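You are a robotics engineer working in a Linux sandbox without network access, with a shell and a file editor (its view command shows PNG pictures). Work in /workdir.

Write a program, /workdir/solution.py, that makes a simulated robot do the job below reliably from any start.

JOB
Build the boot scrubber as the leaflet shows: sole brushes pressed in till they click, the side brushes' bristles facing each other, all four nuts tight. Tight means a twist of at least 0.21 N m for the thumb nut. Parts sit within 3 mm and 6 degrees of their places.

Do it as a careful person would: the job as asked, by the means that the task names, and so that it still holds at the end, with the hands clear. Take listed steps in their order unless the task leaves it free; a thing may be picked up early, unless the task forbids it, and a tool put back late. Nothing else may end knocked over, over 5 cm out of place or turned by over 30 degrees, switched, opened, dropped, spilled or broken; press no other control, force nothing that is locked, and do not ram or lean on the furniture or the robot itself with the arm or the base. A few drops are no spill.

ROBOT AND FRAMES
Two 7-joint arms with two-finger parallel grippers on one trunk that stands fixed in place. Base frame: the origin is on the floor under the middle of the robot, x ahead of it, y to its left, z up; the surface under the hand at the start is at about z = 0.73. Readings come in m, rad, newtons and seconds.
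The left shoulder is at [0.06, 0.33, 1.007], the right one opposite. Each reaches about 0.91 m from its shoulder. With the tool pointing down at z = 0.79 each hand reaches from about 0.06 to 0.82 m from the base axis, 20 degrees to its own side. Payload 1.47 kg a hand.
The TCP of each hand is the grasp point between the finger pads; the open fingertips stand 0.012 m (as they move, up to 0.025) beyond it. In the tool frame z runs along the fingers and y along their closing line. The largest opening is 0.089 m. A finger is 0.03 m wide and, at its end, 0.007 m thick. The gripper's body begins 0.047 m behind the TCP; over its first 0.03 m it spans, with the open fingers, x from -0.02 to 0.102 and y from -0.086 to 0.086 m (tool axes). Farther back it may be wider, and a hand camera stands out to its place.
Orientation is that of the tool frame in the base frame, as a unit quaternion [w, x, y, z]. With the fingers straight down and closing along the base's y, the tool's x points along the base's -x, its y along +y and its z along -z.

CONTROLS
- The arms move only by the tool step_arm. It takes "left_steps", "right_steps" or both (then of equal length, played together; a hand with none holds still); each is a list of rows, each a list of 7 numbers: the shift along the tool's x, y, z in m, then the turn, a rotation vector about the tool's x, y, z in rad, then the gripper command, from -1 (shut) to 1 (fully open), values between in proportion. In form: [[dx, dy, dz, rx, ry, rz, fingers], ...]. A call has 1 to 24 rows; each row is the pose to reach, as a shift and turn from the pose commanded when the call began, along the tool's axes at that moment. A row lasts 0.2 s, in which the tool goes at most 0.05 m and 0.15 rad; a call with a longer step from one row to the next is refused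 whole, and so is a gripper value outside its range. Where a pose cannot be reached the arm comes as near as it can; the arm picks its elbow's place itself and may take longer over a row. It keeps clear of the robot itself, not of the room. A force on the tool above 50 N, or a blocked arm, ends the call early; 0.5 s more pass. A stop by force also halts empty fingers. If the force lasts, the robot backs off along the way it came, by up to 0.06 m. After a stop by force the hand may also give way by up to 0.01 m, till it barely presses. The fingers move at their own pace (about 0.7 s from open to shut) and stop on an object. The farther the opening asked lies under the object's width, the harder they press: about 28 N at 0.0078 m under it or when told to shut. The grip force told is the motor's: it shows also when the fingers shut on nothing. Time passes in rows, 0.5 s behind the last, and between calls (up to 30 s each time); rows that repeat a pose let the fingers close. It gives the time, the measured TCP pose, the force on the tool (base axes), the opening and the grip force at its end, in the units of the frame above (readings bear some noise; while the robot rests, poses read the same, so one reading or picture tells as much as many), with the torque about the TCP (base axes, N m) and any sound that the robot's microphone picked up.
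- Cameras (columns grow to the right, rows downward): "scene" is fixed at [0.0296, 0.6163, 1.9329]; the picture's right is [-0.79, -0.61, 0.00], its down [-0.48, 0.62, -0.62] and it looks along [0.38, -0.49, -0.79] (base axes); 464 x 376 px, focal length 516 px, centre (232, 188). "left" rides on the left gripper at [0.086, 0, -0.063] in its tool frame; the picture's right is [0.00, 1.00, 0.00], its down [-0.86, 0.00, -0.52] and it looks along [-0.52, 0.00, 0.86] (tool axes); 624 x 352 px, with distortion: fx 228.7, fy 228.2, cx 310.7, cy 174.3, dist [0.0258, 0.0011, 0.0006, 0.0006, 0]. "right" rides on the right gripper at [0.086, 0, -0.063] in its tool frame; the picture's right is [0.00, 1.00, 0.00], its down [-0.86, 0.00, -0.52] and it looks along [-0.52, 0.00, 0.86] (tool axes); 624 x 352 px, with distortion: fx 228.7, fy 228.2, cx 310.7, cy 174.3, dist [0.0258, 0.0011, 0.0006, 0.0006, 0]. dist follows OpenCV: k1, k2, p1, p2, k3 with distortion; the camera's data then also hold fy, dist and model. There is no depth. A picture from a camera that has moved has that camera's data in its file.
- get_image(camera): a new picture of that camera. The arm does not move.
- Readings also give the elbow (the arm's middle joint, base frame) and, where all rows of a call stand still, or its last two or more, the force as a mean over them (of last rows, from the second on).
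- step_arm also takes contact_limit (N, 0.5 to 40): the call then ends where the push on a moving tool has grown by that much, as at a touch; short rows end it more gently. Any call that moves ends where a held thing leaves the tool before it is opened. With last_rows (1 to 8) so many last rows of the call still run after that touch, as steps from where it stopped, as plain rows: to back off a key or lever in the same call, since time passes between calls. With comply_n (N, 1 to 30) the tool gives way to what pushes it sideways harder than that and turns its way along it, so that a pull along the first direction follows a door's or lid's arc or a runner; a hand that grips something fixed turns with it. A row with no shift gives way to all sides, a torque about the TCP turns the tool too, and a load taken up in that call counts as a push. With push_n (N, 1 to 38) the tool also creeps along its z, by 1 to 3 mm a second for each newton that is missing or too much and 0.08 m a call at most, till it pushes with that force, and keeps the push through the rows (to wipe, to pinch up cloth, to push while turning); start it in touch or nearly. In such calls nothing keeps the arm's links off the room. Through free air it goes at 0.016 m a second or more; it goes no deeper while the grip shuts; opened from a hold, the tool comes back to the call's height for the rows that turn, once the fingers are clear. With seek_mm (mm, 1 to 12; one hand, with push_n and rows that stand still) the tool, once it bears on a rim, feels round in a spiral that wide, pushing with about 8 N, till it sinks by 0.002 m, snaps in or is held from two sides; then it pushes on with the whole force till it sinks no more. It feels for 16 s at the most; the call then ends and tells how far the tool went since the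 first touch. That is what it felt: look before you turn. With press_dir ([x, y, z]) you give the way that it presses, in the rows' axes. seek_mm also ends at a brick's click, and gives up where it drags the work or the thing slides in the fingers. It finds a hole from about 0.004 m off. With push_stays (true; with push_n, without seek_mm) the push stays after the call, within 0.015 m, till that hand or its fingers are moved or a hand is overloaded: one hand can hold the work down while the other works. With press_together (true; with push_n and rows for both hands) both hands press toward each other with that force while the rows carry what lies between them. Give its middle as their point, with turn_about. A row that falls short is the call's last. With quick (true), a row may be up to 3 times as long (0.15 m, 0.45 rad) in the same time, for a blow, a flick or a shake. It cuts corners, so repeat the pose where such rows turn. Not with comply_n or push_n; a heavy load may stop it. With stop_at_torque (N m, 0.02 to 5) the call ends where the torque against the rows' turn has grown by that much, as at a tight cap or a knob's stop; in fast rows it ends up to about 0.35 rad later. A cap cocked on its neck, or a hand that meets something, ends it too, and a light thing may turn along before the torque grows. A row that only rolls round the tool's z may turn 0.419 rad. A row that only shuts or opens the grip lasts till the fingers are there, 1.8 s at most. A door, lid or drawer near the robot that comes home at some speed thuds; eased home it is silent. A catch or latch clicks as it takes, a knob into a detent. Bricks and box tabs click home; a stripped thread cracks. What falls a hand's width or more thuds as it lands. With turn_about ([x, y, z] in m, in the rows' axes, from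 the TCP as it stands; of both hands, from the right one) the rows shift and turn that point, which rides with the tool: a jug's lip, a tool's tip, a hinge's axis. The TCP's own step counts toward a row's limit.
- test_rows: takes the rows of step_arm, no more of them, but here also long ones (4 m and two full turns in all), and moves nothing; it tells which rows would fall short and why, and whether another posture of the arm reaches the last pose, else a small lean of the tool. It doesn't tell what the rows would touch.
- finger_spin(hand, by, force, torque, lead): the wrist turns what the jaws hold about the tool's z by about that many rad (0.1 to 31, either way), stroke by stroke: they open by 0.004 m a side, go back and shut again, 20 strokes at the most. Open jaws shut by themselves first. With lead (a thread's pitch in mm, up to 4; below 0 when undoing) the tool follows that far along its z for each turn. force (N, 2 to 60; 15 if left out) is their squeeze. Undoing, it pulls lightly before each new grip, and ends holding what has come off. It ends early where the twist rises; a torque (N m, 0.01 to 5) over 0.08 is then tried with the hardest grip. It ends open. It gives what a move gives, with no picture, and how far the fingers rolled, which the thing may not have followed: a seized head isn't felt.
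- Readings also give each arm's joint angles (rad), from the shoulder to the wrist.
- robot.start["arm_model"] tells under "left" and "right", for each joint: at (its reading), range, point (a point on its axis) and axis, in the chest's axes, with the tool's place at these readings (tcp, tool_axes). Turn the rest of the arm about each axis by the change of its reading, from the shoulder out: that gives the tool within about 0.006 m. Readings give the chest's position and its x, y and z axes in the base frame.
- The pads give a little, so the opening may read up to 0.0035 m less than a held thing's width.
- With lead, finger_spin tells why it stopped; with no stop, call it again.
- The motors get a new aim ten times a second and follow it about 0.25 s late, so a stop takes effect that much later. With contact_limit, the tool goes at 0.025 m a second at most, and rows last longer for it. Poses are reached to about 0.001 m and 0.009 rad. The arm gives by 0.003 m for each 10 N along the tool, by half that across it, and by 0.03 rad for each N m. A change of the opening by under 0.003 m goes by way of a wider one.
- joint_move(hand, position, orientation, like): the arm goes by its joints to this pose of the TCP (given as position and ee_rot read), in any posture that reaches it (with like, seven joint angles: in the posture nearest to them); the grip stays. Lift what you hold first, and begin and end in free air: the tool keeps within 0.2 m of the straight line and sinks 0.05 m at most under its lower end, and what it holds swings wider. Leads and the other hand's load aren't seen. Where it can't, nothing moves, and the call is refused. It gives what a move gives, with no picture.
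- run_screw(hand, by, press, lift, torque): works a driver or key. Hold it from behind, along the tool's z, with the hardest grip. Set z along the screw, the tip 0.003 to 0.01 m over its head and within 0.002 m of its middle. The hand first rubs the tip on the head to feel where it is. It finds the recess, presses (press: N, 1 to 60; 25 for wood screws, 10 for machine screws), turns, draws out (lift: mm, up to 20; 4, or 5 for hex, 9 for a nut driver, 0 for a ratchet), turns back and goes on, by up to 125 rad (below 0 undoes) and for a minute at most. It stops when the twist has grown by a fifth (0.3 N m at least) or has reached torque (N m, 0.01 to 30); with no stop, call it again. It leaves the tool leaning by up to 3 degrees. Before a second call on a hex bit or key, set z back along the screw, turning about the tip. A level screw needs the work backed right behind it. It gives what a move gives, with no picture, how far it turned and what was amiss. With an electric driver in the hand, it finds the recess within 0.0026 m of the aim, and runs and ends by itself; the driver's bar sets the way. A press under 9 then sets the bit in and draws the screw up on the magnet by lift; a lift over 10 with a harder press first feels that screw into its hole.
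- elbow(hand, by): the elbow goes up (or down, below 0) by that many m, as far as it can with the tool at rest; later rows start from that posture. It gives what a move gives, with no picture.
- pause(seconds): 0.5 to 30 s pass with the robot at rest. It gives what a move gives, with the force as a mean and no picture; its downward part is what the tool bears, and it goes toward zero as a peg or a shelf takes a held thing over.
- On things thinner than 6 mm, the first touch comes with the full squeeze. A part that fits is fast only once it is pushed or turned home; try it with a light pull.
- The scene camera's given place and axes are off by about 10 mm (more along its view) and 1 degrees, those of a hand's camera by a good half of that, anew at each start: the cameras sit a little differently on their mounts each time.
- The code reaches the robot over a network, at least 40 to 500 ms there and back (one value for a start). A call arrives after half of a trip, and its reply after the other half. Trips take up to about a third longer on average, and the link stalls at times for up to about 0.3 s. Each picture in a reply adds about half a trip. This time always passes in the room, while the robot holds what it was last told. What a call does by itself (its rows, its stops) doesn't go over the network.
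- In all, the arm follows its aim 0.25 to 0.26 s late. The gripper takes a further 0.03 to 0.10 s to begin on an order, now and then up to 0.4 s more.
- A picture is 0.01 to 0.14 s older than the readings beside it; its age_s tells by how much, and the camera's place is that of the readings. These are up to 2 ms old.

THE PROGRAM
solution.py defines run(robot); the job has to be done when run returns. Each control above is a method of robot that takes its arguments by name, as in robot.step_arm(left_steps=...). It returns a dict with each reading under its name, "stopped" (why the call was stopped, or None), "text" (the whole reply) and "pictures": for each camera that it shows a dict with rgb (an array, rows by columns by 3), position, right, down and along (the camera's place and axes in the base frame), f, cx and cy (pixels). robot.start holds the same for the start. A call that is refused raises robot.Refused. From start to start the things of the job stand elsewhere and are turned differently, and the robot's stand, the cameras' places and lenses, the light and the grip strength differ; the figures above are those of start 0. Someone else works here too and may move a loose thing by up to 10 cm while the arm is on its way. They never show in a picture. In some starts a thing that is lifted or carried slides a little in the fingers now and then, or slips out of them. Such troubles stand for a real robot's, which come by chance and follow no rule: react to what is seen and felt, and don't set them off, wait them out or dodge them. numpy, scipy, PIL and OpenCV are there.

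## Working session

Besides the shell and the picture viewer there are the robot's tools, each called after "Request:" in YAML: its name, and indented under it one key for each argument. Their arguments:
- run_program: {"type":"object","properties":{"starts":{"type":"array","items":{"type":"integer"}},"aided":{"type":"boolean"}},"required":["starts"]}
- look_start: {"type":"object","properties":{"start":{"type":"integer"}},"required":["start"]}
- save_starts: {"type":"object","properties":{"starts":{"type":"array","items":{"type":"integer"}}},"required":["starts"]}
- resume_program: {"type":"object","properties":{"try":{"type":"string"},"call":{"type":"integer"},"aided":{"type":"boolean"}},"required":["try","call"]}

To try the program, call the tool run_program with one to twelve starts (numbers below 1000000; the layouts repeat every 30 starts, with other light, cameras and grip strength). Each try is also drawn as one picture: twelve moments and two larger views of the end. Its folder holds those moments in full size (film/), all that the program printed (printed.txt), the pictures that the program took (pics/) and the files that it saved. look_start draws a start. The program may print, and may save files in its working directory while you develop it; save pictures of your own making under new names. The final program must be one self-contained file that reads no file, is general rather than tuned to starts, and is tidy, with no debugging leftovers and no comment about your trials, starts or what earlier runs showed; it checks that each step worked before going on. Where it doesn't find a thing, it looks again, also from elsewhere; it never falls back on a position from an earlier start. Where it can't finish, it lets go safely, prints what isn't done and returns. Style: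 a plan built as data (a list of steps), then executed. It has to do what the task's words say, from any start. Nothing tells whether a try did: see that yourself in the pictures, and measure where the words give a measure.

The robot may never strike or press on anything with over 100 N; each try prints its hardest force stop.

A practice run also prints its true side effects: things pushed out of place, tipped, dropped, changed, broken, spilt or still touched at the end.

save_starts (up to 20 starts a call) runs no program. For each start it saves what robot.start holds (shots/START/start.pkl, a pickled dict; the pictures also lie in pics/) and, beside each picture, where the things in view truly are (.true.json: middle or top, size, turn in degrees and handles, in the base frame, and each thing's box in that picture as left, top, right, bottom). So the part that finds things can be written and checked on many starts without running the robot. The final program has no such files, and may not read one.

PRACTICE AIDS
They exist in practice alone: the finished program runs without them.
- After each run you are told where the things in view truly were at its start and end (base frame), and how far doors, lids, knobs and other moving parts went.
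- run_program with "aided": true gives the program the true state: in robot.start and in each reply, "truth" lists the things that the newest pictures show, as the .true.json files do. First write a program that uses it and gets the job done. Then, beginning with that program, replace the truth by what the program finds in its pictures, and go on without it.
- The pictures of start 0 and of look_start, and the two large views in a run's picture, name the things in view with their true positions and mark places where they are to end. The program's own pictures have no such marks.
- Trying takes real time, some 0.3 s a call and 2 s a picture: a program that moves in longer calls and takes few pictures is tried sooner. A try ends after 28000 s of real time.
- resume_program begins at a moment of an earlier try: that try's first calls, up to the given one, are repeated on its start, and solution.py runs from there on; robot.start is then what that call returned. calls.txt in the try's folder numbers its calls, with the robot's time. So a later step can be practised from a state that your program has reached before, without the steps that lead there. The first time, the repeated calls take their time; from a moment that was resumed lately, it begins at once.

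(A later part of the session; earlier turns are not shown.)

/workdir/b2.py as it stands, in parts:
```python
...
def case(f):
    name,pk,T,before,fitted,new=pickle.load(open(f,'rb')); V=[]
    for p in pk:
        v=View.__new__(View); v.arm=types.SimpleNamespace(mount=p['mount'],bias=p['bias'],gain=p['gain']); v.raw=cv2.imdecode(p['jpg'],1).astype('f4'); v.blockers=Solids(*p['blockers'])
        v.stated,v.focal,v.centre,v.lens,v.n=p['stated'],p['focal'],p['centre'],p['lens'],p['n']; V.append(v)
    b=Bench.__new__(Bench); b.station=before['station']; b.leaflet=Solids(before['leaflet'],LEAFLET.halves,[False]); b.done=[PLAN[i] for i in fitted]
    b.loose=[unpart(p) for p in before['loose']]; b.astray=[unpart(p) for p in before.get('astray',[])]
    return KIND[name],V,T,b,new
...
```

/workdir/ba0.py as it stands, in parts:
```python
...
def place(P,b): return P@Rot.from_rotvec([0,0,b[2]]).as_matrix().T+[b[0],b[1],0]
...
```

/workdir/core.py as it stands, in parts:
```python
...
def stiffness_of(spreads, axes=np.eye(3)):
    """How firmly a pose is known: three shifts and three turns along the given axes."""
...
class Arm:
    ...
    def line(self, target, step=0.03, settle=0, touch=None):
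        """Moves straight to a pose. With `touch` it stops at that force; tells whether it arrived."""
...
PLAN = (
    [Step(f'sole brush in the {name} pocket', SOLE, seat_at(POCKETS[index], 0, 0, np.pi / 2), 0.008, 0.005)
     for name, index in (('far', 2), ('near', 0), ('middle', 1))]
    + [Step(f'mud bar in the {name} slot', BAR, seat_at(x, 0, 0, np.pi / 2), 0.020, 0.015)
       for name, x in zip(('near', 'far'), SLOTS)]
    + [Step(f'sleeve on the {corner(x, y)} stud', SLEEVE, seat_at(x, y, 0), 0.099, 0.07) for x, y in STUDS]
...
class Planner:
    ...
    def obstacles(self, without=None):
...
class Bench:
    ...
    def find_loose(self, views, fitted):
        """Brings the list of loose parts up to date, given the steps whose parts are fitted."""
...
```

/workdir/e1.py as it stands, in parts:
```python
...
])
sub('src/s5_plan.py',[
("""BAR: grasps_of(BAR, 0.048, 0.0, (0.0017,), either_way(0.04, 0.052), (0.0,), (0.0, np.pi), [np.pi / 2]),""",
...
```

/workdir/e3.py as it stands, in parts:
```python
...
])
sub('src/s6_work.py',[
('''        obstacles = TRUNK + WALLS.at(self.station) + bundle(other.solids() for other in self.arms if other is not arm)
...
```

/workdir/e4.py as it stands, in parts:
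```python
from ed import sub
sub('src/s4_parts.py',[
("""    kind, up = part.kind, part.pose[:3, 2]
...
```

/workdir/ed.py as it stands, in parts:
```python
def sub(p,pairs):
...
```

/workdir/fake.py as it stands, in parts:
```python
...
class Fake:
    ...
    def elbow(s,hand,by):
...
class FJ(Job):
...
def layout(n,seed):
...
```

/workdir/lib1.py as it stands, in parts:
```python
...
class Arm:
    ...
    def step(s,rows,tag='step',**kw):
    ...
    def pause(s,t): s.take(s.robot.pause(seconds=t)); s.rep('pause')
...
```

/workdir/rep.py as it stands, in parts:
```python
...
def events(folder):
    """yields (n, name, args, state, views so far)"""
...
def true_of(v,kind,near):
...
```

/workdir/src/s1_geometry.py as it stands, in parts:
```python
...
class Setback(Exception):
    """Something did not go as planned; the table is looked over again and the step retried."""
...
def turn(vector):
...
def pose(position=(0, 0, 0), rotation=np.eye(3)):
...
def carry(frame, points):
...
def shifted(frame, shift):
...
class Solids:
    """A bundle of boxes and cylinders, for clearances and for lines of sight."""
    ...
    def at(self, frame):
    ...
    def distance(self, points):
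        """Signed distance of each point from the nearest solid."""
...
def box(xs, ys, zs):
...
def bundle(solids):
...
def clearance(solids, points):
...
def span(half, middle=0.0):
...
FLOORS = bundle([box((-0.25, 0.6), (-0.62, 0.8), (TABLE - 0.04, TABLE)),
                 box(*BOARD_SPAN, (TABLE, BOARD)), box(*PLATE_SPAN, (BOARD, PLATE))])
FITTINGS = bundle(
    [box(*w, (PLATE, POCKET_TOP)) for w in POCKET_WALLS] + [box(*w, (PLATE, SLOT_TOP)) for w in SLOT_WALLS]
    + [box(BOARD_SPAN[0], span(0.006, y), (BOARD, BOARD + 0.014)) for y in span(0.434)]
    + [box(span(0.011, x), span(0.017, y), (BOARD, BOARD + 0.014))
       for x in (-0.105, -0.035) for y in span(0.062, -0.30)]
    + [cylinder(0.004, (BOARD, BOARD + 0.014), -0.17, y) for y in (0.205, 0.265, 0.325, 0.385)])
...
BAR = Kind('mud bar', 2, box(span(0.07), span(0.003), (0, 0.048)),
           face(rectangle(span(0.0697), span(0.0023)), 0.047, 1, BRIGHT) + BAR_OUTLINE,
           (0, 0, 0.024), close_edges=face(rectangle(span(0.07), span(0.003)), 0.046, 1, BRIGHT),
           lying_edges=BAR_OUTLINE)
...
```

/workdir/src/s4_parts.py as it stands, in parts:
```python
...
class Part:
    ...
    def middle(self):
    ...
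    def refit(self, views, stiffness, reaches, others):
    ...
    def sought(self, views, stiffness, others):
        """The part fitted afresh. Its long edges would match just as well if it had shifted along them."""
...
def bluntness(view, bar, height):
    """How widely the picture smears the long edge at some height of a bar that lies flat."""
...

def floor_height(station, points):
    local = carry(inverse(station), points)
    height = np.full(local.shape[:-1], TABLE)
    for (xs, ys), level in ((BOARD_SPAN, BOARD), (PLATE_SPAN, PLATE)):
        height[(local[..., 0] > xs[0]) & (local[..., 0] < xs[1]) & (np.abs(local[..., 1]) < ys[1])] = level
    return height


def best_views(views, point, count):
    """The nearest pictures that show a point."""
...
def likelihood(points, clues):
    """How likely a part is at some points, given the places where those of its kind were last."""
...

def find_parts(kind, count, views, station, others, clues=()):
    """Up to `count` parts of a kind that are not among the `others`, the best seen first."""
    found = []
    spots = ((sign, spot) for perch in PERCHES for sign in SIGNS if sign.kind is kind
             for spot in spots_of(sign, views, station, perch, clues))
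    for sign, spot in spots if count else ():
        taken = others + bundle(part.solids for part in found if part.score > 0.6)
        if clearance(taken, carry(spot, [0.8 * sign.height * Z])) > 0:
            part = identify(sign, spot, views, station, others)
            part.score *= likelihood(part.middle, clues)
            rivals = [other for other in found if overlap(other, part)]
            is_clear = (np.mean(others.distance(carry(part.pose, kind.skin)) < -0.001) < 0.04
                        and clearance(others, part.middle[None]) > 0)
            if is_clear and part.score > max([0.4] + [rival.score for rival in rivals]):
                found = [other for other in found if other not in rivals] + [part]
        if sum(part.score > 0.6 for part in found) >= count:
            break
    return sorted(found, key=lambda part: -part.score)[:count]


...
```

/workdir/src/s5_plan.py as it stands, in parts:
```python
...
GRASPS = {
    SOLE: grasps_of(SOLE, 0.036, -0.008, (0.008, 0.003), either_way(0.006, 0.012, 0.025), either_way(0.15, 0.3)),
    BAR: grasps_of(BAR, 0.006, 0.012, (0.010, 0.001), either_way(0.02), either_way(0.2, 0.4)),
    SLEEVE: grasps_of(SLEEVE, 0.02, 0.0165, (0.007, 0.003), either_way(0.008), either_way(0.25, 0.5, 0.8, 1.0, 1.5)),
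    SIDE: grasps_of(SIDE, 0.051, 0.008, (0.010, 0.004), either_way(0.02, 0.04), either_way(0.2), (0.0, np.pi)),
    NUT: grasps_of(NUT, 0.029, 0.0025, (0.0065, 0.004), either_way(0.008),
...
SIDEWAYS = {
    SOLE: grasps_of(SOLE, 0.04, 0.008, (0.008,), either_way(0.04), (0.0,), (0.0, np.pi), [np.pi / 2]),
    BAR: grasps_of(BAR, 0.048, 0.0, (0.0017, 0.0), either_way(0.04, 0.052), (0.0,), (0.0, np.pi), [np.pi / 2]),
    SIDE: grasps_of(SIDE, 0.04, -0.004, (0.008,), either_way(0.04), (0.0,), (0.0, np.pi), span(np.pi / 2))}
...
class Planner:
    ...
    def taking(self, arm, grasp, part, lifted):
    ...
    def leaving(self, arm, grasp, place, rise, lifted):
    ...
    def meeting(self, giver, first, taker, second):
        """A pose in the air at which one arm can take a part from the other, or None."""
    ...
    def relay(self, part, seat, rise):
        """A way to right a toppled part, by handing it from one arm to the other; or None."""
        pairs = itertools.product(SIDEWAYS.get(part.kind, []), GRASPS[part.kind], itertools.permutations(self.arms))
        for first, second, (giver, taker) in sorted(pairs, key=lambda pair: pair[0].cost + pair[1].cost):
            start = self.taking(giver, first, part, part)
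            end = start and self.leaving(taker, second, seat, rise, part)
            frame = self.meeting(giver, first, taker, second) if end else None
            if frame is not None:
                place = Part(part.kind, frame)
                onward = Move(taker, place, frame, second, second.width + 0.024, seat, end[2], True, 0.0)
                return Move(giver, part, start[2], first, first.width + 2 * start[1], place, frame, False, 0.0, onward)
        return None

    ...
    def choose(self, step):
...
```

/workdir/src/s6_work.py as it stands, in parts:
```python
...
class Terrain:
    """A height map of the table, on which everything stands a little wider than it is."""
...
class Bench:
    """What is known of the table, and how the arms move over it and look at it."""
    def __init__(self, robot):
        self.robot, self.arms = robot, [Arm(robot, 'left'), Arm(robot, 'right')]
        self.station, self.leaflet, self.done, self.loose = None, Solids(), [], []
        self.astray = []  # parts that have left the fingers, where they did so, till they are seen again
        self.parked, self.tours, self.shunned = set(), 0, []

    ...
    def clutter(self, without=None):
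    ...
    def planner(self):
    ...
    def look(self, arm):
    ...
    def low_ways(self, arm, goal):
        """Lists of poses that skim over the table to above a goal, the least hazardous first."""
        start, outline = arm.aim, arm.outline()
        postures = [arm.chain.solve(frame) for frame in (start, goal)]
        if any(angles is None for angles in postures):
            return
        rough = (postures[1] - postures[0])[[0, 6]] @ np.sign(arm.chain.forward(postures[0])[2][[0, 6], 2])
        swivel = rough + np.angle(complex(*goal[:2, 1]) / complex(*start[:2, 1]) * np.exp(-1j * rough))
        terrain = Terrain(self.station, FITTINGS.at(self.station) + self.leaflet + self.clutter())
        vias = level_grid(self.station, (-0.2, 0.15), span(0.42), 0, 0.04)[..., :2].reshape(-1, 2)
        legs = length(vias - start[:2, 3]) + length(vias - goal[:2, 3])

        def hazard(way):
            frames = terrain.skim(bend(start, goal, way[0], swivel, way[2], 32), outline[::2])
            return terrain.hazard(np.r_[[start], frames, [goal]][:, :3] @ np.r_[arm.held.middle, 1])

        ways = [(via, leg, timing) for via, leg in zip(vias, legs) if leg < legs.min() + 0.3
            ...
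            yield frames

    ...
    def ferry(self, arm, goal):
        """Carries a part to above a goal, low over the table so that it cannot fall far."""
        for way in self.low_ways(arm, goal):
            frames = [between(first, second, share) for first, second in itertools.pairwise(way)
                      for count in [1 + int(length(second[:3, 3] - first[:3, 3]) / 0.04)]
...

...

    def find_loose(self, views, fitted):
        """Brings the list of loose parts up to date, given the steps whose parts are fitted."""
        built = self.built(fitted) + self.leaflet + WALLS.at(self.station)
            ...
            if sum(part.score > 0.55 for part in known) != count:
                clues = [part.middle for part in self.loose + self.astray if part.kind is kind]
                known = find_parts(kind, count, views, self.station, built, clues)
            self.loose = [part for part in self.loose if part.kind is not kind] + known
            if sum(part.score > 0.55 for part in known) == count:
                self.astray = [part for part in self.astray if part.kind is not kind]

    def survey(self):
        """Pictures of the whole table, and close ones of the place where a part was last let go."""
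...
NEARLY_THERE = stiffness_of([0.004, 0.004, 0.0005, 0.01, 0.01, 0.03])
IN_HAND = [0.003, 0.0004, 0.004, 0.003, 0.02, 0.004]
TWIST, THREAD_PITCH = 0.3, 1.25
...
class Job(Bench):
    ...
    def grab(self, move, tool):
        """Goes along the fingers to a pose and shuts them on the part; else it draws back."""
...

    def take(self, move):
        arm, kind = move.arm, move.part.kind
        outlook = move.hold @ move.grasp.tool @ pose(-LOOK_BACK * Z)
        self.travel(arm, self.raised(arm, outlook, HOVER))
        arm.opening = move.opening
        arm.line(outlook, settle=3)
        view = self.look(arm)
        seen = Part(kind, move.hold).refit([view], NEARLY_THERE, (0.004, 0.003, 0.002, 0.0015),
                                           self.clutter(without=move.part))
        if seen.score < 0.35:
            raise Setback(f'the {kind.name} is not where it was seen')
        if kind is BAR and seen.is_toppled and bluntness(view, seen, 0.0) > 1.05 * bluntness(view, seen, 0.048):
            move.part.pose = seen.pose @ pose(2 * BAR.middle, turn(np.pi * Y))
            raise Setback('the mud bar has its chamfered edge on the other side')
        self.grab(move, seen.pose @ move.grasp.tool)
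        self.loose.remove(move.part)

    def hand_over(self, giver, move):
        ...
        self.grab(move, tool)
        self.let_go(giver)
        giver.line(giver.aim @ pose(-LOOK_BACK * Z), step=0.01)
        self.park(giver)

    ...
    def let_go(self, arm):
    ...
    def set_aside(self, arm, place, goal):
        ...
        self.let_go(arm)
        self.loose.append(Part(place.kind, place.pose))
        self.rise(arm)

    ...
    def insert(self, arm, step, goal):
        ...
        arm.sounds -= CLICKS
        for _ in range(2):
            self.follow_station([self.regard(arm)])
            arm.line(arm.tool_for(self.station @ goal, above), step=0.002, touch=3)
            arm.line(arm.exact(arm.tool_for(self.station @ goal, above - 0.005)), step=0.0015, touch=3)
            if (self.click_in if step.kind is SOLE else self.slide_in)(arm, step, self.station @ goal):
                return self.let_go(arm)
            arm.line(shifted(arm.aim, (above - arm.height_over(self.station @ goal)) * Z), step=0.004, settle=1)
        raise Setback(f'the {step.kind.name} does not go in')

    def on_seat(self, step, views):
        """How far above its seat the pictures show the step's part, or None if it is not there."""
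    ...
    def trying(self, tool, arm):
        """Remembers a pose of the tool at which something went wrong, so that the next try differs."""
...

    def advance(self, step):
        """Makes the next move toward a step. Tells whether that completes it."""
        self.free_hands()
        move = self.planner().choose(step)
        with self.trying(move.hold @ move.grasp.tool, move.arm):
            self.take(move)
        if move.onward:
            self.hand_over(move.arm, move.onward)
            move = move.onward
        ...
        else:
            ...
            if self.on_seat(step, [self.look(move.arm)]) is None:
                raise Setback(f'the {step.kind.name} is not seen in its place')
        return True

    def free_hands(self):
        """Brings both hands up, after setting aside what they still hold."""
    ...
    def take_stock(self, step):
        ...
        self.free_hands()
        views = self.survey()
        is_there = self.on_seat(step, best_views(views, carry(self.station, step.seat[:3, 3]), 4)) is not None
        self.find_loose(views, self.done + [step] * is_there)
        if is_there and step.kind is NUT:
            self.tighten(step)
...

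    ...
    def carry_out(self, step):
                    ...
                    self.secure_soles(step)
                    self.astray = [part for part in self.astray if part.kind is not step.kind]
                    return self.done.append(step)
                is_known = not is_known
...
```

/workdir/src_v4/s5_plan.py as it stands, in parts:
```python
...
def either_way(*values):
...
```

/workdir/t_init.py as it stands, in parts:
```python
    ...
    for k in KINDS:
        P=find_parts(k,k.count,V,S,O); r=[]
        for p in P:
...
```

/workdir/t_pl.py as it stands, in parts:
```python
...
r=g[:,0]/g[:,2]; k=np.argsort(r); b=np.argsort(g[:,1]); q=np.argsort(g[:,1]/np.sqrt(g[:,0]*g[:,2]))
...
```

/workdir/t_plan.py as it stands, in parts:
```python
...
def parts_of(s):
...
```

View /workdir/v/a.png

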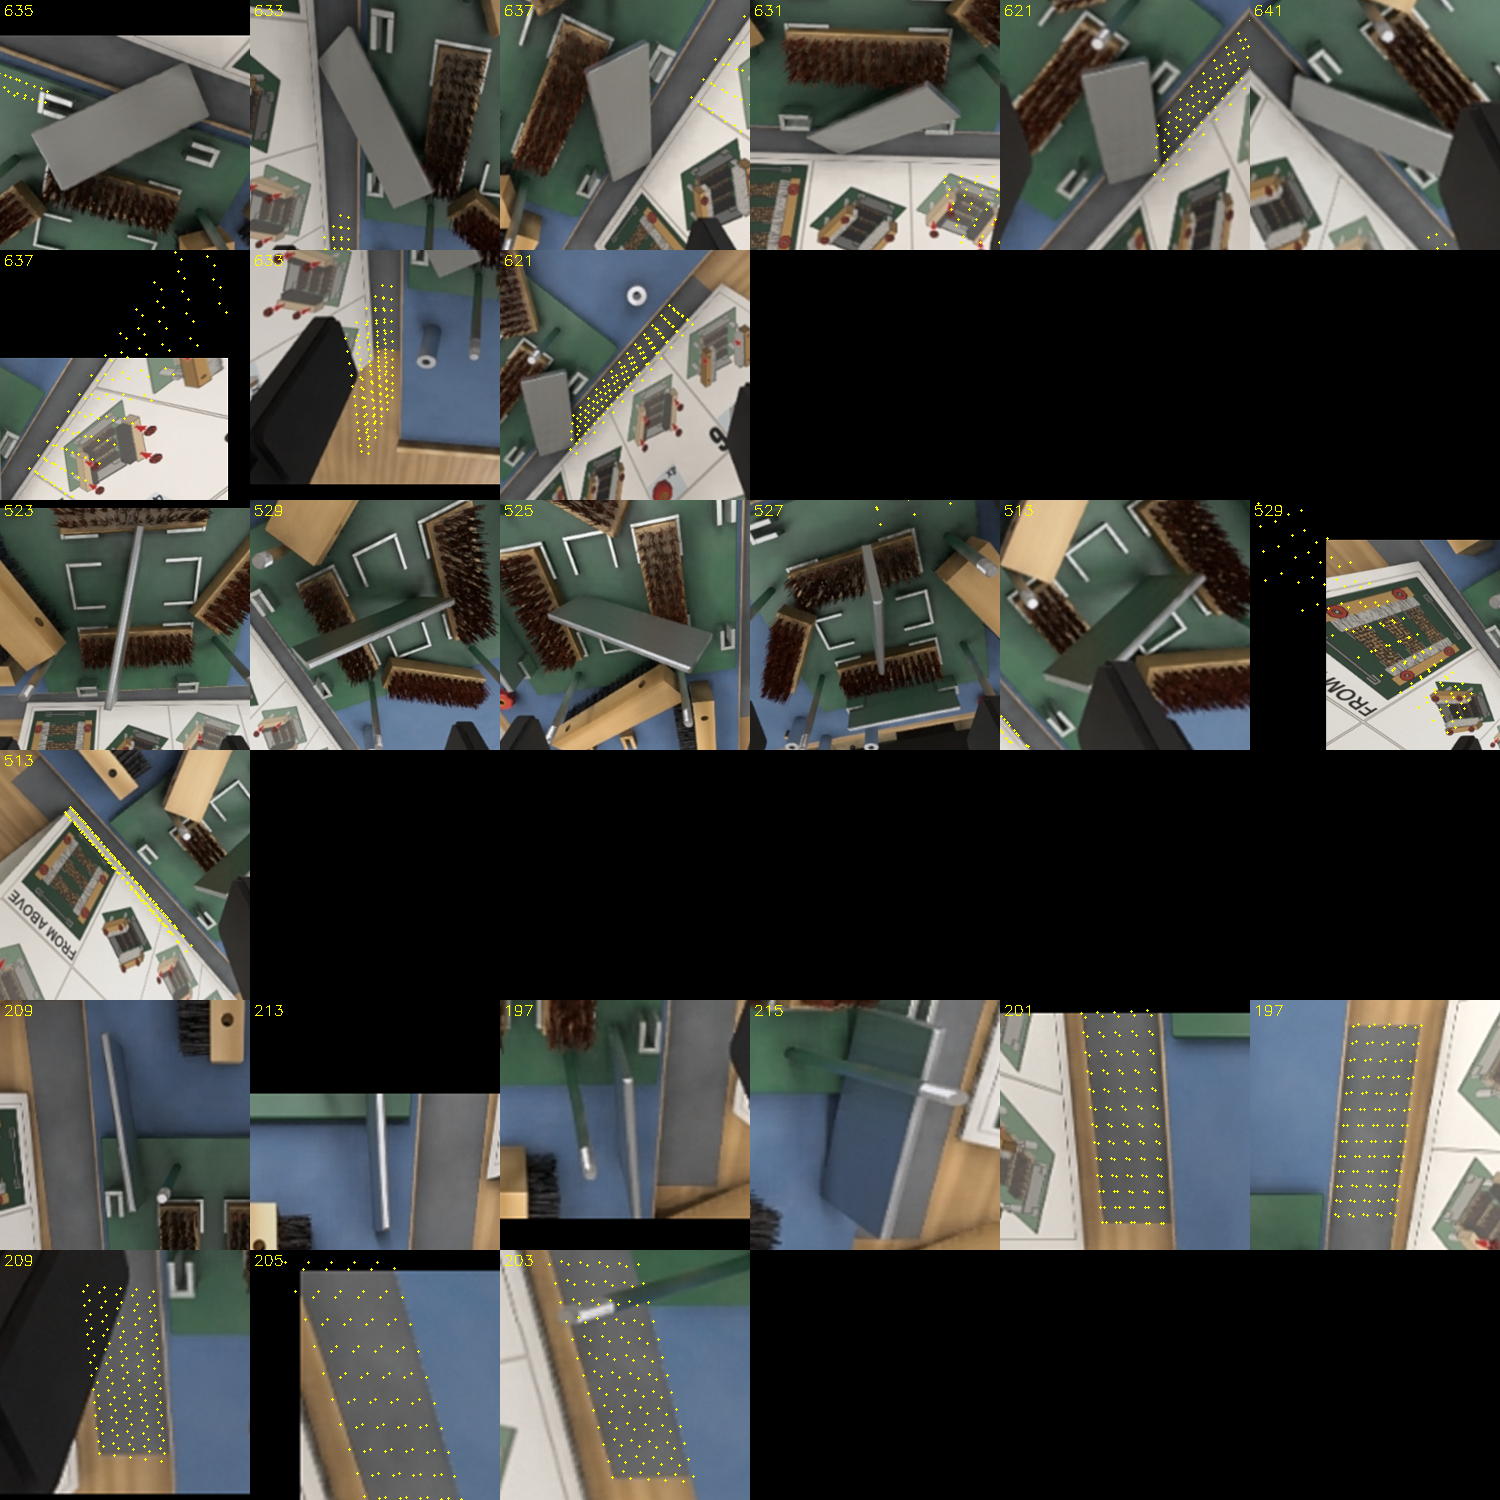

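```bash
cd /workdir; export OMP_NUM_THREADS=1 OPENBLAS_NUM_THREADS=1; cat > e.py <<'E'
from ed import sub
sub('src/s4_parts.py',[
("""def find_parts(kind, count, views, station, others, clues=()):
    \"\"\"Up to `count` parts of a kind that are not among the `others`, the best seen first.\"\"\"
    found = []
""","""def plausibility(part, views, station, others, loose):
    \"\"\"A real part cuts into nothing, rests on something and shows in several pictures.\"\"\"
    points = carry(part.pose, part.kind.skin)
    if np.mean(others.distance(points) < -0.003) > 0.04 or clearance(others, part.middle[None]) < 0:
        return 0.0
    floors = FLOORS.at(station)
    supports = floors + FITTINGS.at(station) + others + bundle(other.solids for other in loose)
    doubts = [clearance(floors, points) < -0.0035, clearance(supports, points) > 0.005,
              len(best_views(views, part.middle, 3)) < 3]
    return 0.8 ** sum(doubts)


def find_parts(kind, count, views, station, others, earlier):
    \"\"\"Up to `count` parts of a kind that are not among the `others`, the best seen first.

    `earlier` lists parts of all kinds where they were last known to be.
    \"\"\"
    found, clues = [], [part.middle for part in earlier if part.kind is kind]
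"""),
("""            part.score *= likelihood(part.middle, clues)
""","""            part.score *= likelihood(part.middle, clues) * plausibility(part, views, station, others, earlier)
"""),
("""            is_clear = (np.mean(others.distance(carry(part.pose, kind.skin)) < -0.001) < 0.04
                        and clearance(others, part.middle[None]) > 0)
            if is_clear and part.score >""","""            if part.score >"""),
])
sub('src/s6_work.py',[
("""                clues = [part.middle for part in self.loose + self.astray if part.kind is kind]
                known = find_parts(kind, count, views, self.station, built, clues)
""","""                known = find_parts(kind, count, views, self.station, built, self.loose + self.astray)
"""),
])
E
python e.py; sed -i 's/find_parts(k,k.count,V,S,O)/find_parts(k,k.count,V,S,O,[])/' t_init.py; python build.py; cat > t_roll.py <<'E'
from rep import *
for run in ('015_start86','015_start65','015_start74','014_start0','014_start2','014_start22','014_start27','013_start55'):
    ev,views,arms=events('runs/'+run)
    for i,(n,name,args,st,k) in enumerate(ev):
        if name=='>take' and args[0][2][1]=='mud bar':
            m=args[0]; p=Part(BAR,m[3]); end=[e for e in ev[i:] if e[1] in('<take','!take')]
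            if p.tilt<.05 or not end or end[0][4]==k: continue
            v=views[k]; o=[]; t=true_of(v,BAR,p.middle)
            for roll,z in((.01,.0005),(.05,.0005),(.1,.001)):
                K=stiffness_of([.004,.004,z,1,1,1]); K[3:,3:]=stiffness_of([1,1,1,roll,.02,.02],p.pose[:3,:3])[3:,3:]
                s=p.sought([v],K,Solids()); o.append('t%.0f z%.1f s%.2f'%(np.degrees(s.tilt),1e3*(s.middle[2]-t['centre'][2]),s.score))
            print(run,v.n,'true',t['tilt'],'was %.0f z%.1f'%(np.degrees(p.tilt),1e3*(p.middle[2]-t['centre'][2])),o,end[0][2] if end[0][1][0]=='!' else 'ok')
E
python t_roll.py & python b2.py 015_84_649_mud 015_84_529_mud 013_55_217_mud 015_65_622_sol 015_77_496_sol 015_68_81_sol '*sle' '*thu' > v/o1.txt; wait; cat v/o1.txt
```

```text
015_start86 154 true 0 was 6 z-0.8 ['t6 z-0.8 s0.56', 't4 z-0.8 s0.54', 't2 z-0.7 s0.56'] ok
015_start86 195 true 90 was 82 z0.1 ['t82 z-0.4 s0.57', 't90 z-0.5 s0.89', 't90 z-1.0 s0.91'] the mud bar has its chamfered edge on the other side
015_start86 222 true 90 was 95 z1.0 ['t95 z0.7 s0.60', 't88 z0.4 s0.74', 't87 z-2.0 s0.85'] the fingers did not close on the mud bar
015_start86 254 true 90 was 81 z1.7 ['t82 z1.1 s0.54', 't90 z0.9 s0.84', 't90 z-0.4 s0.94'] the mud bar has its chamfered edge on the other side
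015_start65 128 true 4 was 4 z-1.9 ['t6 z-2.7 s0.69', 't5 z-3.0 s0.69', 't6 z-3.0 s0.69'] ok
015_start65 625 true 89 was 87 z1.0 ['t88 z0.8 s0.59', 't93 z0.5 s0.73', 't93 z-1.3 s0.80'] the mud bar has its chamfered edge on the other side
015_start74 252 true 5 was 5 z-0.9 ['t5 z-0.8 s0.71', 't6 z-0.8 s0.72', 't6 z-0.6 s0.73'] ok
015_start74 665 true 92 was 87 z0.9 ['t87 z0.3 s0.85', 't88 z0.3 s0.87', 't89 z-0.4 s0.88'] the mud bar has its chamfered edge on the other side
013_start55 188 true 7 was 5 z-1.8 ['t4 z-0.9 s0.57', 't4 z-0.9 s0.61', 't4 z-1.9 s0.63'] ok
013_15_80_sle 3s ok t7/0 e2.6 s0.78
013_16_198_sle 2s ok t0/0 e0.8 s0.89
013_16_408_thu 3s ok t0/0 e0.4 s0.92
013_16_519_thu 0s ok t0/0 e0.5 s0.88
013_23_540_thu 0s ok t0/0 e0.7 s0.85
013_23_603_thu 0s ok t0/0 e0.3 s0.85
013_34_437_thu 0s ok t0/0 e0.0 s0.91
013_40_339_thu 3s ok t0/0 e0.3 s0.83
013_40_458_thu 0s ok t0/0 e1.0 s0.88
013_52_428_thu 2s ok t0/0 e0.5 s0.86
013_55_217_mud 10s mud  [ 105 -133  775] y-83 t7: MISS | GHOST mud  [-127    2  775] s0.75
013_55_374_sle 1s ok t0/0 e0.7 s0.96
013_57_528_thu 1s ok t0/0 e0.7 s0.90
013_59_455_sle 1s ok t0/0 e0.7 s0.64
013_59_486_sle 1s ok t0/0 e0.7 s0.65
013_59_707_thu 1s ok t0/0 e0.9 s0.89
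013_59_772_thu 0s ok t0/0 e1.1 s0.84
013_6_396_sle 5s ok t90/90 e1.0 s0.80 t90/90 e1.0 s0.85
013_6_485_sle 0s ok t0/0 e0.8 s0.92
013_6_617_thu 2s ok t0/0 e0.8 s0.84
013_6_685_thu 0s ok t0/0 e0.4 s0.91
015_60_83_sle 7s ok t90/90 e1.0 s0.66
015_65_622_sol 74s sole [ 37  12 798] y120 t29: off 9 t87 s0.43
015_68_81_sol 11s sole [-30 113 770] y171 t98: off 4 t90 s0.63
015_77_496_sol 57s ok t22/21 e1.2 s0.42
015_84_529_mud 101s mud  [ 24  -9 807] y-14 t30: MISS | GHOST mud  [ 123 -109  874] s0.42
015_84_649_mud 18s ok t71/111 e2.1 s0.79
```

```bash
cd /workdir; export OMP_NUM_THREADS=1 OPENBLAS_NUM_THREADS=1; cat > t.py <<'E'
from b2 import *
import core
_p=core.plausibility
def pl(part,views,station,others,loose):
    d=others.distance(carry(part.pose,part.kind.skin))
    if part.score>.55: print('  ',((part.middle-station[:3,3])*1e3).round(),'s%.2f'%part.score,[round(float(np.mean(d<x)),2) for x in(.002,0,-.001,-.002,-.003)])
    return _p(part,views,station,others,loose)
core.plausibility=pl
for f in sys.argv[1:]:
    kind,V,T,b,new=case(f'cases/{f}.pkl'); core.KINDS=(kind,); print(f,new[-1]['centre']); b.find_loose(V,b.done)
E
python t.py 015_84_649_mud 013_55_217_mud 013_55_287_mud 015_68_591_mud 015_82_617_mud
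```

```text
015_84_649_mud [0.638, 0.002, 0.767]
   [191.  68. 751.] s0.67 [0.85, 0.81, 0.78, 0.78, 0.76]
   [124.   7. 769.] s0.79 [0.07, 0.06, 0.04, 0.04, 0.04]
013_55_217_mud [0.72, -0.138, 0.775]
   [-127.    2.  775.] s0.75 [0.38, 0.21, 0.14, 0.05, 0.0]
013_55_287_mud [0.707, -0.139, 0.764]
   [210.  47. 743.] s0.57 [0.56, 0.47, 0.43, 0.37, 0.31]
   [221. -54. 740.] s0.61 [0.84, 0.8, 0.79, 0.76, 0.74]
   [222.  39. 727.] s0.81 [0.7, 0.58, 0.5, 0.44, 0.36]
   [  92. -134.  764.] s0.75 [0.0, 0.0, 0.0, 0.0, 0.0]
015_68_591_mud [0.668, -0.164, 0.768]
   [103.  -9. 768.] s0.73 [0.0, 0.0, 0.0, 0.0, 0.0]
015_82_617_mud [0.618, -0.04, 0.774]
   [ 103. -136.  773.] s0.69 [0.0, 0.0, 0.0, 0.0, 0.0]
```

```bash
cd /workdir; export OMP_NUM_THREADS=1 OPENBLAS_NUM_THREADS=1; cat > e.py <<'E'
from ed import sub
sub('src/s4_parts.py',[("np.mean(others.distance(points) < -0.003) > 0.04","np.mean(others.distance(points) < -0.001) > 0.09"),
("""def floor_height(station, points):""","""def is_reversed(bar, views):
    \"\"\"Whether a bar that lies flat has its chamfers along the edge that was taken for its foot.\"\"\"
    return np.nansum([np.log(bluntness(view, bar, 0.0) / bluntness(view, bar, 0.048)) for view in views]) > 0.02


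def floor_height(station, points):""")])
sub('src/s5_plan.py',[
("(0.0017, 0.0), either_way(0.04, 0.052)","(0.005, 0.0017, 0.0), either_way(0.03, 0.04, 0.052)"),
("""        pairs = itertools.product(SIDEWAYS.get(part.kind, []), GRASPS[part.kind], itertools.permutations(self.arms))
        for first, second, (giver, taker) in sorted(pairs, key=lambda pair: pair[0].cost + pair[1].cost):
            start = self.taking(giver, first, part, part)
            end = start and self.leaving(taker, second, seat, rise, part)
            frame = self.meeting(giver, first, taker, second) if end else None
            if frame is not None:
""","""        ways = [(first.cost + start[0] + second.cost + end[0], giver, first, start, taker, second, end)
                for giver, taker in itertools.permutations(self.arms)
                for first in SIDEWAYS.get(part.kind, []) if (start := self.taking(giver, first, part, part))
                for second in GRASPS[part.kind] if (end := self.leaving(taker, second, seat, rise, part))]
        for _, giver, first, start, taker, second, end in sorted(ways, key=lambda way: way[0]):
            frame = self.meeting(giver, first, taker, second)
            if frame is not None:
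"""),
])
sub('src/s6_work.py',[
("""        terrain = Terrain(self.station, FITTINGS.at(self.station) + self.leaflet + self.clutter())
""","""        unknown = bundle(box(span(0.12, x), span(0.12, y), span(0.001, z + 0.02))
                         for x, y, z in (part.middle for part in self.astray))
        terrain = Terrain(self.station, FITTINGS.at(self.station) + self.leaflet + self.clutter() + unknown)
"""),
("""IN_HAND =""","""LYING_THERE = stiffness_of([0.004, 0.004, 0.0005, 0.05, 0.05, 0.03])
IN_HAND ="""),
("""    def take(self, move):
        arm, kind = move.arm, move.part.kind
""","""    def take(self, move):
        \"\"\"Looks closely at a part and grips it. Tells whether it did, or else the move must be chosen anew.\"\"\"
        arm, kind = move.arm, move.part.kind
"""),
("""        view = self.look(arm)
        seen = Part(kind, move.hold).refit([view], NEARLY_THERE, (0.004, 0.003, 0.002, 0.0015),
                                           self.clutter(without=move.part))
        if seen.score < 0.35:
            raise Setback(f'the {kind.name} is not where it was seen')
        if kind is BAR and seen.is_toppled and bluntness(view, seen, 0.0) > 1.05 * bluntness(view, seen, 0.048):
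            move.part.pose = seen.pose @ pose(2 * BAR.middle, turn(np.pi * Y))
            raise Setback('the mud bar has its chamfered edge on the other side')
        self.grab(move, seen.pose @ move.grasp.tool)
        self.loose.remove(move.part)
""","""        views, others = [self.look(arm)], self.clutter(without=move.part)
        seen = Part(kind, move.hold).sought(views, NEARLY_THERE, others)
        if seen.score < 0.35:
            raise Setback(f'the {kind.name} is not where it was seen')
        if kind is BAR and seen.is_toppled:
            arm.line(seen.pose @ move.grasp.tool @ pose(-0.035 * Z), step=0.005, settle=2, touch=6)
            views.append(self.look(arm))
            seen = seen.sought(views, LYING_THERE, others)
            if is_reversed(seen, views):
                move.part.pose = seen.pose @ pose(2 * BAR.middle, turn(np.pi * Y))
                return False
        self.grab(move, seen.pose @ move.grasp.tool)
        self.loose.remove(move.part)
        return True
"""),
("""        self.let_go(giver)
""","""        self.let_go(giver)
        self.astray.pop()
"""),
("""    def advance(self, step):
        \"\"\"Makes the next move toward a step. Tells whether that completes it.\"\"\"
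        self.free_hands()
        move = self.planner().choose(step)
        with self.trying(move.hold @ move.grasp.tool, move.arm):
            self.take(move)
        if move.onward:
""","""    def fetch(self, step):
        \"\"\"Chooses a move toward a step and takes its part.\"\"\"
        for _ in range(3):
            self.free_hands()
            move = self.planner().choose(step)
            with self.trying(move.hold @ move.grasp.tool, move.arm):
                if self.take(move):
                    return move
        raise Setback(f'it is not clear which way round the {step.kind.name} lies')

    def advance(self, step):
        \"\"\"Makes the next move toward a step. Tells whether that completes it.\"\"\"
        move = self.fetch(step)
        if move.onward:
"""),
("""                raise Setback(f'the {step.kind.name} is not seen in its place')
        return True
""","""                raise Setback(f'the {step.kind.name} is not seen in its place')
        self.astray.pop()
        return True
"""),
("""        views = self.survey()
        is_there = self.on_seat(step, best_views(views, carry(self.station, step.seat[:3, 3]), 4)) is not None
        self.find_loose(views, self.done + [step] * is_there)
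""","""        for _ in range(2):
            views = self.survey()
            is_there = self.on_seat(step, best_views(views, carry(self.station, step.seat[:3, 3]), 4)) is not None
            self.find_loose(views, self.done + [step] * is_there)
            if all(part.kind is not step.kind for part in self.astray):
                break
"""),
("""                    self.astray = [part for part in self.astray if part.kind is not step.kind]
                    return self.done.append(step)""","""                    return self.done.append(step)"""),
])
E
python e.py; python build.py; cat src/dev_nospin.py src/dev_topple.py; cat fake.py
```

```text
def _nospin(self, step, arm=None):
    if arm:
        self.on_seat(step, [self.look(arm)]); self.rise(arm)
Job.tighten = _nospin
def dump_part(j, kind, tilt, pitch=None, avoid=()):
    P = j.planner(); keep = GRASPS[kind]
    if pitch is not None: GRASPS[kind] = [g for g in keep if g.pitch == pitch]
    try:
        spots = [s for s in P.free_spots(kind) if carry(inverse(j.station), s.middle)[0] > -0.14]
        spots.sort(key=lambda s: -min(0.06, clearance(P.obstacles() + bundle(avoid), carry(s.pose, kind.skin))))
        m = next((m for s in spots for p in j.loose if p.kind is kind for m in [P.move(p, s, 0.0, False, p)] if m), None)
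    finally: GRASPS[kind] = keep
    if not m: print('no move', kind.name); return
    j.take(m); arm = m.arm
    goal = m.goal @ pose(kind.middle) @ spin(tilt) @ pose(-kind.middle)
    j.ferry(arm, arm.tool_for(goal, 0.0)); arm.grip(m.grasp.width + 0.03); arm.held = None
    j.rise(arm)
    avoid.append(m.place.solids.grown(0.03))
def close_ups(j, truth):
    for t in truth:
        c = np.array(t['centre']); arm = j.arms[int(c[1] < j.station[1, 3])]
        for yaw in (0.3, 2.0):
            with contextlib.suppress(Setback):
                f = pose(c + 0.1 * Z, downward(yaw * arm.side)); j.travel(arm, j.raised(arm, f, HOVER)); arm.line(shifted(arm.aim, (f[2, 3] - arm.aim[2, 3]) * Z), settle=2); j.look(arm); j.rise(arm)
def all_truth(j, k):
    T = {}
    for name, kw, rep, t in j.robot.log[k:]:
        for x in rep.get('truth') or []: T[x['name'], tuple(np.round(x['centre'], 2))] = x
    return list(T.values())
def _run(robot):
    j = Job(robot); j.begin(); avoid = []
    for kind, tilt, pitch in ((BAR, 0.45 * X, 0), (BAR, -0.45 * X, 0), (SLEEVE, 0.8 * Y, 0), (SLEEVE, -0.6 * Y, 0), (NUT, -1.8 * Y, 0.8), (SOLE, 0.95 * X, 0), (SIDE, 0.9 * X, 0)):
        try: dump_part(j, kind, tilt, pitch, avoid)
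        except Setback as e:
            print(kind.name, e)
            for a in j.arms: a.held = None; a.grip(OPEN); j.rise(a)
    k = len(robot.log); j.survey(); j.survey()
    T = [t for t in all_truth(j, k) if t['tilt'] > 30 and 'leaf' not in t['name']]
    print([(t['name'], t['centre'], t['yaw'], t['tilt'], t['size']) for t in T])
    close_ups(j, T)
    robot.note('>mark', [], state(j))
    bars = [t for t in T if t['name'] == 'mud bar']
    for t, step in zip(bars, PLAN[3:5]):
        yaw = np.radians(t['yaw'] + (90 if t['size'][1] > t['size'][0] else 0))
        j.loose.append(Part(BAR, pose(t['centre'], turn(yaw * Z) @ turn(np.pi / 2 * X)) @ pose(-BAR.middle)))
    refit = Part.refit
    Part.refit = lambda p, *a: Part(p.kind, p.pose, 1.0) if p.tilt > 1 else refit(p, *a)
    for step in PLAN[3:5]:
        try: print(j.advance(step)); j.done.append(step)
        except Setback as e: print('bar', e)
    j.leave()
"""kinematic stand-in for the robot: checks plans and routes offline"""
from off import *
import core
from truth import truth,base,start
from t_plan import parts_of
import sys
def loose_solve(chain,target,angles):
    angles=angles.copy()
    for _ in range(60):
        frame,points,axes=chain.forward(angles)
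        error=np.r_[target[:3,3]-frame[:3,3],.3*turn_of(target[:3,:3]@frame[:3,:3].T)]
        if length(error)<2e-4: return angles,((angles>chain.limits[:,0])&(angles<chain.limits[:,1])).all()
        J=np.r_[np.cross(axes,frame[:3,3]-points).T,.3*axes.T]
        st=J.T@np.linalg.solve(J@J.T+1e-4*np.eye(6),error); angles+=st*min(1,.3/np.abs(st).max())
    return angles,False
class Fake:
    class Refused(Exception): pass
    def __init__(s,n):
        s.start=start(n); s.rep=dict(s.start,text='',stopped=None); s.notes=[]; s.track=[]; s.swings=0
    def put(s,name,T,angles):
        x,y,z,w=Rotation.from_matrix(T[:3,:3]).as_quat()
        s.rep.update({name+'_position':T[:3,3].copy(),name+'_ee_rot':[w,x,y,z],name+'_joint angles':angles})
    def joint_move(s,hand,position,orientation,like):
        w,x,y,z=orientation; s.swings+=1; s.put(hand,pose(position,Rotation.from_quat([x,y,z,w]).as_matrix()),np.array(like)); return s.rep
    def elbow(s,hand,by):
        arm=s.job.arms[hand=='right']; a=arm.angles.copy(); s.elbows=getattr(s,'elbows',0)+1
        while abs(a[2])>.01:
            b=a.copy(); b[2]-=np.clip(a[2],-.05,.05); b=arm.chain.approach(b,arm.pose,False)
            if b is None or arm.chain.room(b)<0 or abs(b-a).max()>.8: s.notes.append('elbow%.1f'%a[2]); break
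            a=b
        s.put(hand,arm.pose,a); return s.rep
    def step_arm(s,left_steps=None,right_steps=None,**k):
        name='left' if left_steps else 'right'; rows=left_steps or right_steps; arm=s.job.arms[name=='right']; a=arm.angles
        for r in rows:
            T=arm.aim@pose(r[:3],turn(r[3:6])); a,ok=loose_solve(arm.chain,T,a)
            s.track.append(T)
            if not ok: s.notes.append('short:'+s.doing+str(a.round(1))); break
        s.put(name,T,a); gap=(rows[-1][6]+1)/2*OPEN
        s.rep[name+'_finger_gap']=max(gap,arm.move.grasp.width) if arm.move and gap<.001 else gap
        return s.rep
Part.refit=lambda p,*a:Part(p.kind,p.pose,1.0)
core.bluntness=lambda *a:1.0
class FJ(Job):
    def look(s,arm): return None
    def regard(s,arm,*a): return None
    def follow_station(s,v): pass
    def take(s,m):
        s.robot.width=m.grasp.width; s.robot.doing=m.part.kind.name; s.out.append('%s%s%.1f%s'%(m.part.kind.name[:2],m.arm.name[0].upper(),m.cost,'' if m.is_final else '>')); return Job.take(s,m)
    def click_in(s,arm,step,goal): arm.line(arm.tool_for(goal,0)); return True
    slide_in=click_in
    def hand_over(s,g,m): s.robot.width=m.grasp.width; s.out.append('HAND'); return Job.hand_over(s,g,m)
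    def ferry(s,arm,goal):
        k=s.robot.swings; s.robot.track=[]; Job.ferry(s,arm,goal); s.tracks.append([carry(T,arm.held.middle) for T in s.robot.track])
        if s.robot.swings>k: s.out.append('HIGH')
    def on_seat(s,*a): return 0
    def tighten(s,step,arm=None): s.rise(arm)
def layout(n,seed):
    rng=np.random.default_rng(seed); S=pose(base(n)); loose=parts_of(n)
    if seed: loose=[Part(p.kind,twisted(p.pose,np.r_[rng.normal(0,.0007,2),0,0,0,rng.normal(0,.01)],p.middle)) for p in loose]
    from t_plan import LF
    K={13:(.769,.035,-84),14:(.756,-.006,-97),15:(.819,.015,-89),16:(.861,-.022,-90),19:(.821,-.105,-103),21:(.745,.044,-85),23:(.78,-.005,-90),25:(.92,.044,-92),28:(.82,-.072,-100)}
    if n in LF: return S,loose,LEAFLET.at(S@leaflet_frame(*LF[n]))
    if n in K:
        yaw=np.radians(K[n][2]+90); return S,loose,LEAFLET.at(leaflet_frame(*(K[n][:2]-.092*np.array([np.cos(yaw),np.sin(yaw)])),yaw))
    while True:
        L=LEAFLET.at(S@leaflet_frame(rng.uniform(.186,.218),rng.uniform(-.07,.07),rng.uniform(-.15,.18)))
        if min(clearance(L,carry(p.pose,p.kind.skin)) for p in loose)>.02: return S,loose,L
def trial(n,seed,cls=FJ):
    r=Fake(n); j=cls(r); r.job=j; j.out=[]; j.tracks=[]; r.width=0; r.doing='tour'; t=time.time()
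    j.station,j.loose,j.leaflet=layout(n,seed)
    for a in j.arms:
        j.circle(a,j.station[:3,3]); j.tour(a)
    try:
        for step in PLAN:
            for _ in range(4):
                if j.advance(step): j.done.append(step); break
            else: j.out.append('LOOP'); break
        j.leave()
    except Setback as e: j.out.append('FAIL(%s)'%e)
    j.summary='%d/%d %s %s sw%d el%d %.0fs'%(n,seed,' '.join(j.out).replace('> ','>'),set(r.notes) or '',r.swings,getattr(r,'elbows',0),time.time()-t)
    return j
if __name__=='__main__':
    for a in sys.argv[1:]:
        n,seed=map(int,(a+'/0').split('/')[:2]); print(trial(n,seed).summary,flush=True)
```

```bash
cd /workdir; export OMP_NUM_THREADS=1 OPENBLAS_NUM_THREADS=1; cat > e.py <<'E'
from ed import sub
sub('src/s6_work.py',[
("""        self.let_go(giver)
        self.astray.pop()
""","""        self.let_go(giver)
"""),
("""        self.astray.pop()
        return True
""","""        return True
"""),
("""                    return self.done.append(step)""","""                    self.done.append(step)
                    return self.account(self.done)"""),
("""            if sum(part.score > 0.55 for part in known) == count:
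                self.astray = [part for part in self.astray if part.kind is not kind]
""","""        self.account(fitted)
"""),
("""    def find_loose(self, views, fitted):
""","""    def account(self, fitted):
        \"\"\"Forgets where parts left the fingers, unless one of their kind is still missing.\"\"\"
        parts = fitted + [part for part in self.loose if part.score > 0.55] + [arm.held for arm in self.arms if arm.held]
        self.astray = [part for part in self.astray if sum(other.kind is part.kind for other in parts) < part.kind.count]

    def find_loose(self, views, fitted):
"""),
("""        for way in self.low_ways(arm, goal):
""","""        self.account(self.done)
        for way in self.low_ways(arm, goal):
"""),
("""        self.astray = []  # parts that have left the fingers, where they did so, till they are seen again
""","""        self.astray = []  # parts where they left the fingers, till they are seen again
"""),
("self.loose.append(Part(place.kind, place.pose))","self.loose.append(Part(place.kind, place.pose, 1.0))"),
])
sub('fake.py',[("loose=parts_of(n)\n","loose=[Part(p.kind,p.pose,1.) for p in parts_of(n)]\n"),("rng.normal(0,.01)],p.middle))","rng.normal(0,.01)],p.middle),1.)"),
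("    def elbow(s,","    def pause(s,seconds): return s.rep\n    def elbow(s,")])
sub('b2.py',[("b=Bench.__new__(Bench);","b=Bench.__new__(Bench); b.arms=[];")])
E
python e.py; python build.py; cat > t_relay.py <<'E'
"""toppled parts all over the table: does the planner find a way?"""
from fake import *
rng=np.random.default_rng(int(sys.argv[1])); 
for it in range(int(sys.argv[2])):
    n=int(rng.integers(30)); r=Fake(n); j=FJ(r); r.job=j; j.out=[]; j.tracks=[]; r.width=0; r.doing=''; t=time.time()
    j.station,j.loose,j.leaflet=layout(n,0); k=int(rng.choice([3,4,9,10,9,10,1,2])); step=PLAN[k]; kind=step.kind
    j.done=PLAN[:k]
    for s in PLAN[:k]: j.loose.remove(next(p for p in j.loose if p.kind is s.kind))
    src=[p for p in j.loose if p.kind is kind]; j.loose=[p for p in j.loose if p.kind is not kind]
    O=j.planner().obstacles()+FLOORS.at(j.station)
    while True:
        a=rng.uniform(); xy=(1-a)*src[0].middle+a*carry(j.station@step.seat,kind.middle)+rng.normal(0,.025,3); xy[2]=.9
        F=pose(xy,turn(rng.uniform(0,6.3)*Z)@turn(rng.choice([-1,1])*np.pi/2*X))@pose(-kind.middle)
        while clearance(O,carry(F,kind.skin))>.0005 and F[2,3]>.7: F=shifted(F,-.0005*Z)
        P=Part(kind,F,1.); low=carry(F,kind.skin)[:,2].min()
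        if .729<low<.795 and clearance(O,carry(F,kind.skin))>-.001: break
    j.loose.append(P)
    try:
        for _ in range(4):
            if j.advance(step): break
        else: j.out.append('LOOP')
    except Setback as e: j.out.append('FAIL(%s)'%e)
    print(n,k,((P.middle-j.station[:3,3])*1e3).round(),P.pose[:3,0].round(1),' '.join(j.out),set(r.notes) or '','%.0fs'%(time.time()-t),flush=True)
E
(timeout 500 python t_relay.py 1 22 > v/o1.txt 2>&1 & timeout 500 python t_relay.py 2 22 > v/o2.txt 2>&1; wait); cat v/o1.txt v/o2.txt | cut -c1-200
```

```text
14 9 [  18. -192.  784.] [-1.   0.1  0. ] siR0.0> HAND  20s
3 2 [-44.   6. 810.] [0.5 0.8 0. ] soL0.0> HAND  14s
29 10 [  75. -290.  768.] [ 0.9 -0.5  0. ] siR0.0> HAND  15s
12 3 [-154. -137.  761.] [ 0.6 -0.8  0. ] muR0.0> HAND  13s
17 1 [-44.  40. 778.] [0.6 0.8 0. ] soL0.0> HAND  10s
16 1 [-34.  68. 778.] [0.4 0.9 0. ] soL0.0> HAND  10s
2 4 [  49. -167.  785.] [ 0.9 -0.5  0. ] muR0.0> HAND  12s
24 10 [ 178. -309.  768.] [-0.4  0.9  0. ] siR0.0> HAND  12s
20 10 [ 109. -244.  782.] [0.8 0.6 0. ] siR0.0> HAND  10s
10 10 [  72. -217.  768.] [ 0.7 -0.7  0. ] siR0.0> HAND  14s
18 3 [-101. -219.  759.] [0. 1. 0.] muR0.0> HAND  14s
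4 9 [  34. -258.  768.] [0.7 0.7 0. ] siR0.0> HAND  13s
11 3 [-141.  -84.  785.] [-0.1 -1.   0. ] muL0.0> HAND  14s
17 9 [   8. -184.  778.] [ 0.3 -1.   0. ] siR0.0> HAND HIGH  20s
21 1 [-15. 219. 760.] [-0.3  1.   0. ] soL0.0> HAND  13s
26 1 [-26. 104. 778.] [-0.3  1.   0. ] soL0.0> HAND  12s
25 1 [-78. 171. 805.] [-1.  -0.1  0. ] soL0.0> HAND  11s
9 4 [127.  32. 795.] [-0.6  0.8  0. ] muR0.6> muL0.0> HAND  54s
25 10 [ 109. -206.  768.] [-1.  0.  0.] siR0.0> HAND  22s
29 1 [ 53. 217. 760.] [ 0.4 -0.9  0. ] soL0.0> HAND  9s
18 10 [  63. -227.  768.] [ 0.3 -1.   0. ] siR0.0> HAND  17s
18 9 [-18.  -7. 818.] [-0.  1.  0.] siR0.0> HAND HIGH  20s
25 9 [  13. -234.  768.] [-0.1 -1.   0. ] siR0.0> HAND HIGH  28s
5 2 [-65. 147. 768.] [-0.9  0.4  0. ] soL0.0> HAND  16s
20 10 [ 104. -217.  768.] [-0.8  0.6  0. ] siR0.0> HAND  19s
5 9 [ -22. -160.  782.] [0.3 1.  0. ] siR0.0> HAND  15s
26 9 [ 34. -37. 818.] [0.8 0.6 0. ] siR0.0> HAND HIGH  19s
15 3 [-151.  -86.  761.] [-0.8  0.7  0. ] muL0.0> HAND  10s
29 1 [-54.  46. 778.] [0.4 0.9 0. ] soL0.0> HAND  15s
23 9 [  15. -222.  782.] [-1.   0.3  0. ] siR0.0> HAND HIGH  24s
14 9 [   5. -139.  818.] [-0.3  1.   0. ] siR0.0> HAND  16s
14 3 [-113.  -24.  795.] [-0.4  0.9  0. ] muL0.0> HAND  13s
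1 10 [ 113. -233.  768.] [0.2 1.  0. ] siR0.0> HAND  14s
22 10 [  74. -269.  768.] [ 1.  -0.2  0. ] siR0.0> HAND  18s
1 10 [  70. -139.  778.] [-1.   0.3  0. ] siR0.0> HAND  10s
3 10 [ 156. -338.  768.] [-0.9  0.3  0. ] siR0.0> HAND  14s
17 1 [-56.  28. 776.] [ 1.  -0.1  0. ] soL0.0> HAND  13s
18 3 [-108. -270.  759.] [0.3 0.9 0. ] muR0.0> HAND  9s
14 9 [  74. -164.  778.] [-0.5 -0.9  0. ] siR0.0> HAND HIGH  14s
6 10 [  83. -250.  768.] [ 0.9 -0.3  0. ] siR0.0> HAND  13s
19 4 [  92. -143.  755.] [-1.   0.2  0. ] siR0.3> muR0.0> HAND  13s
17 9 [  41. -202.  768.] [ 1.  -0.3  0. ] siR0.0> HAND HIGH  18s
0 4 [  23. -119.  795.] [-0.1 -1.   0. ] muR0.0> HAND  10s
26 1 [  8. 198. 805.] [1.  0.1 0. ] soL0.0> HAND  12s
```

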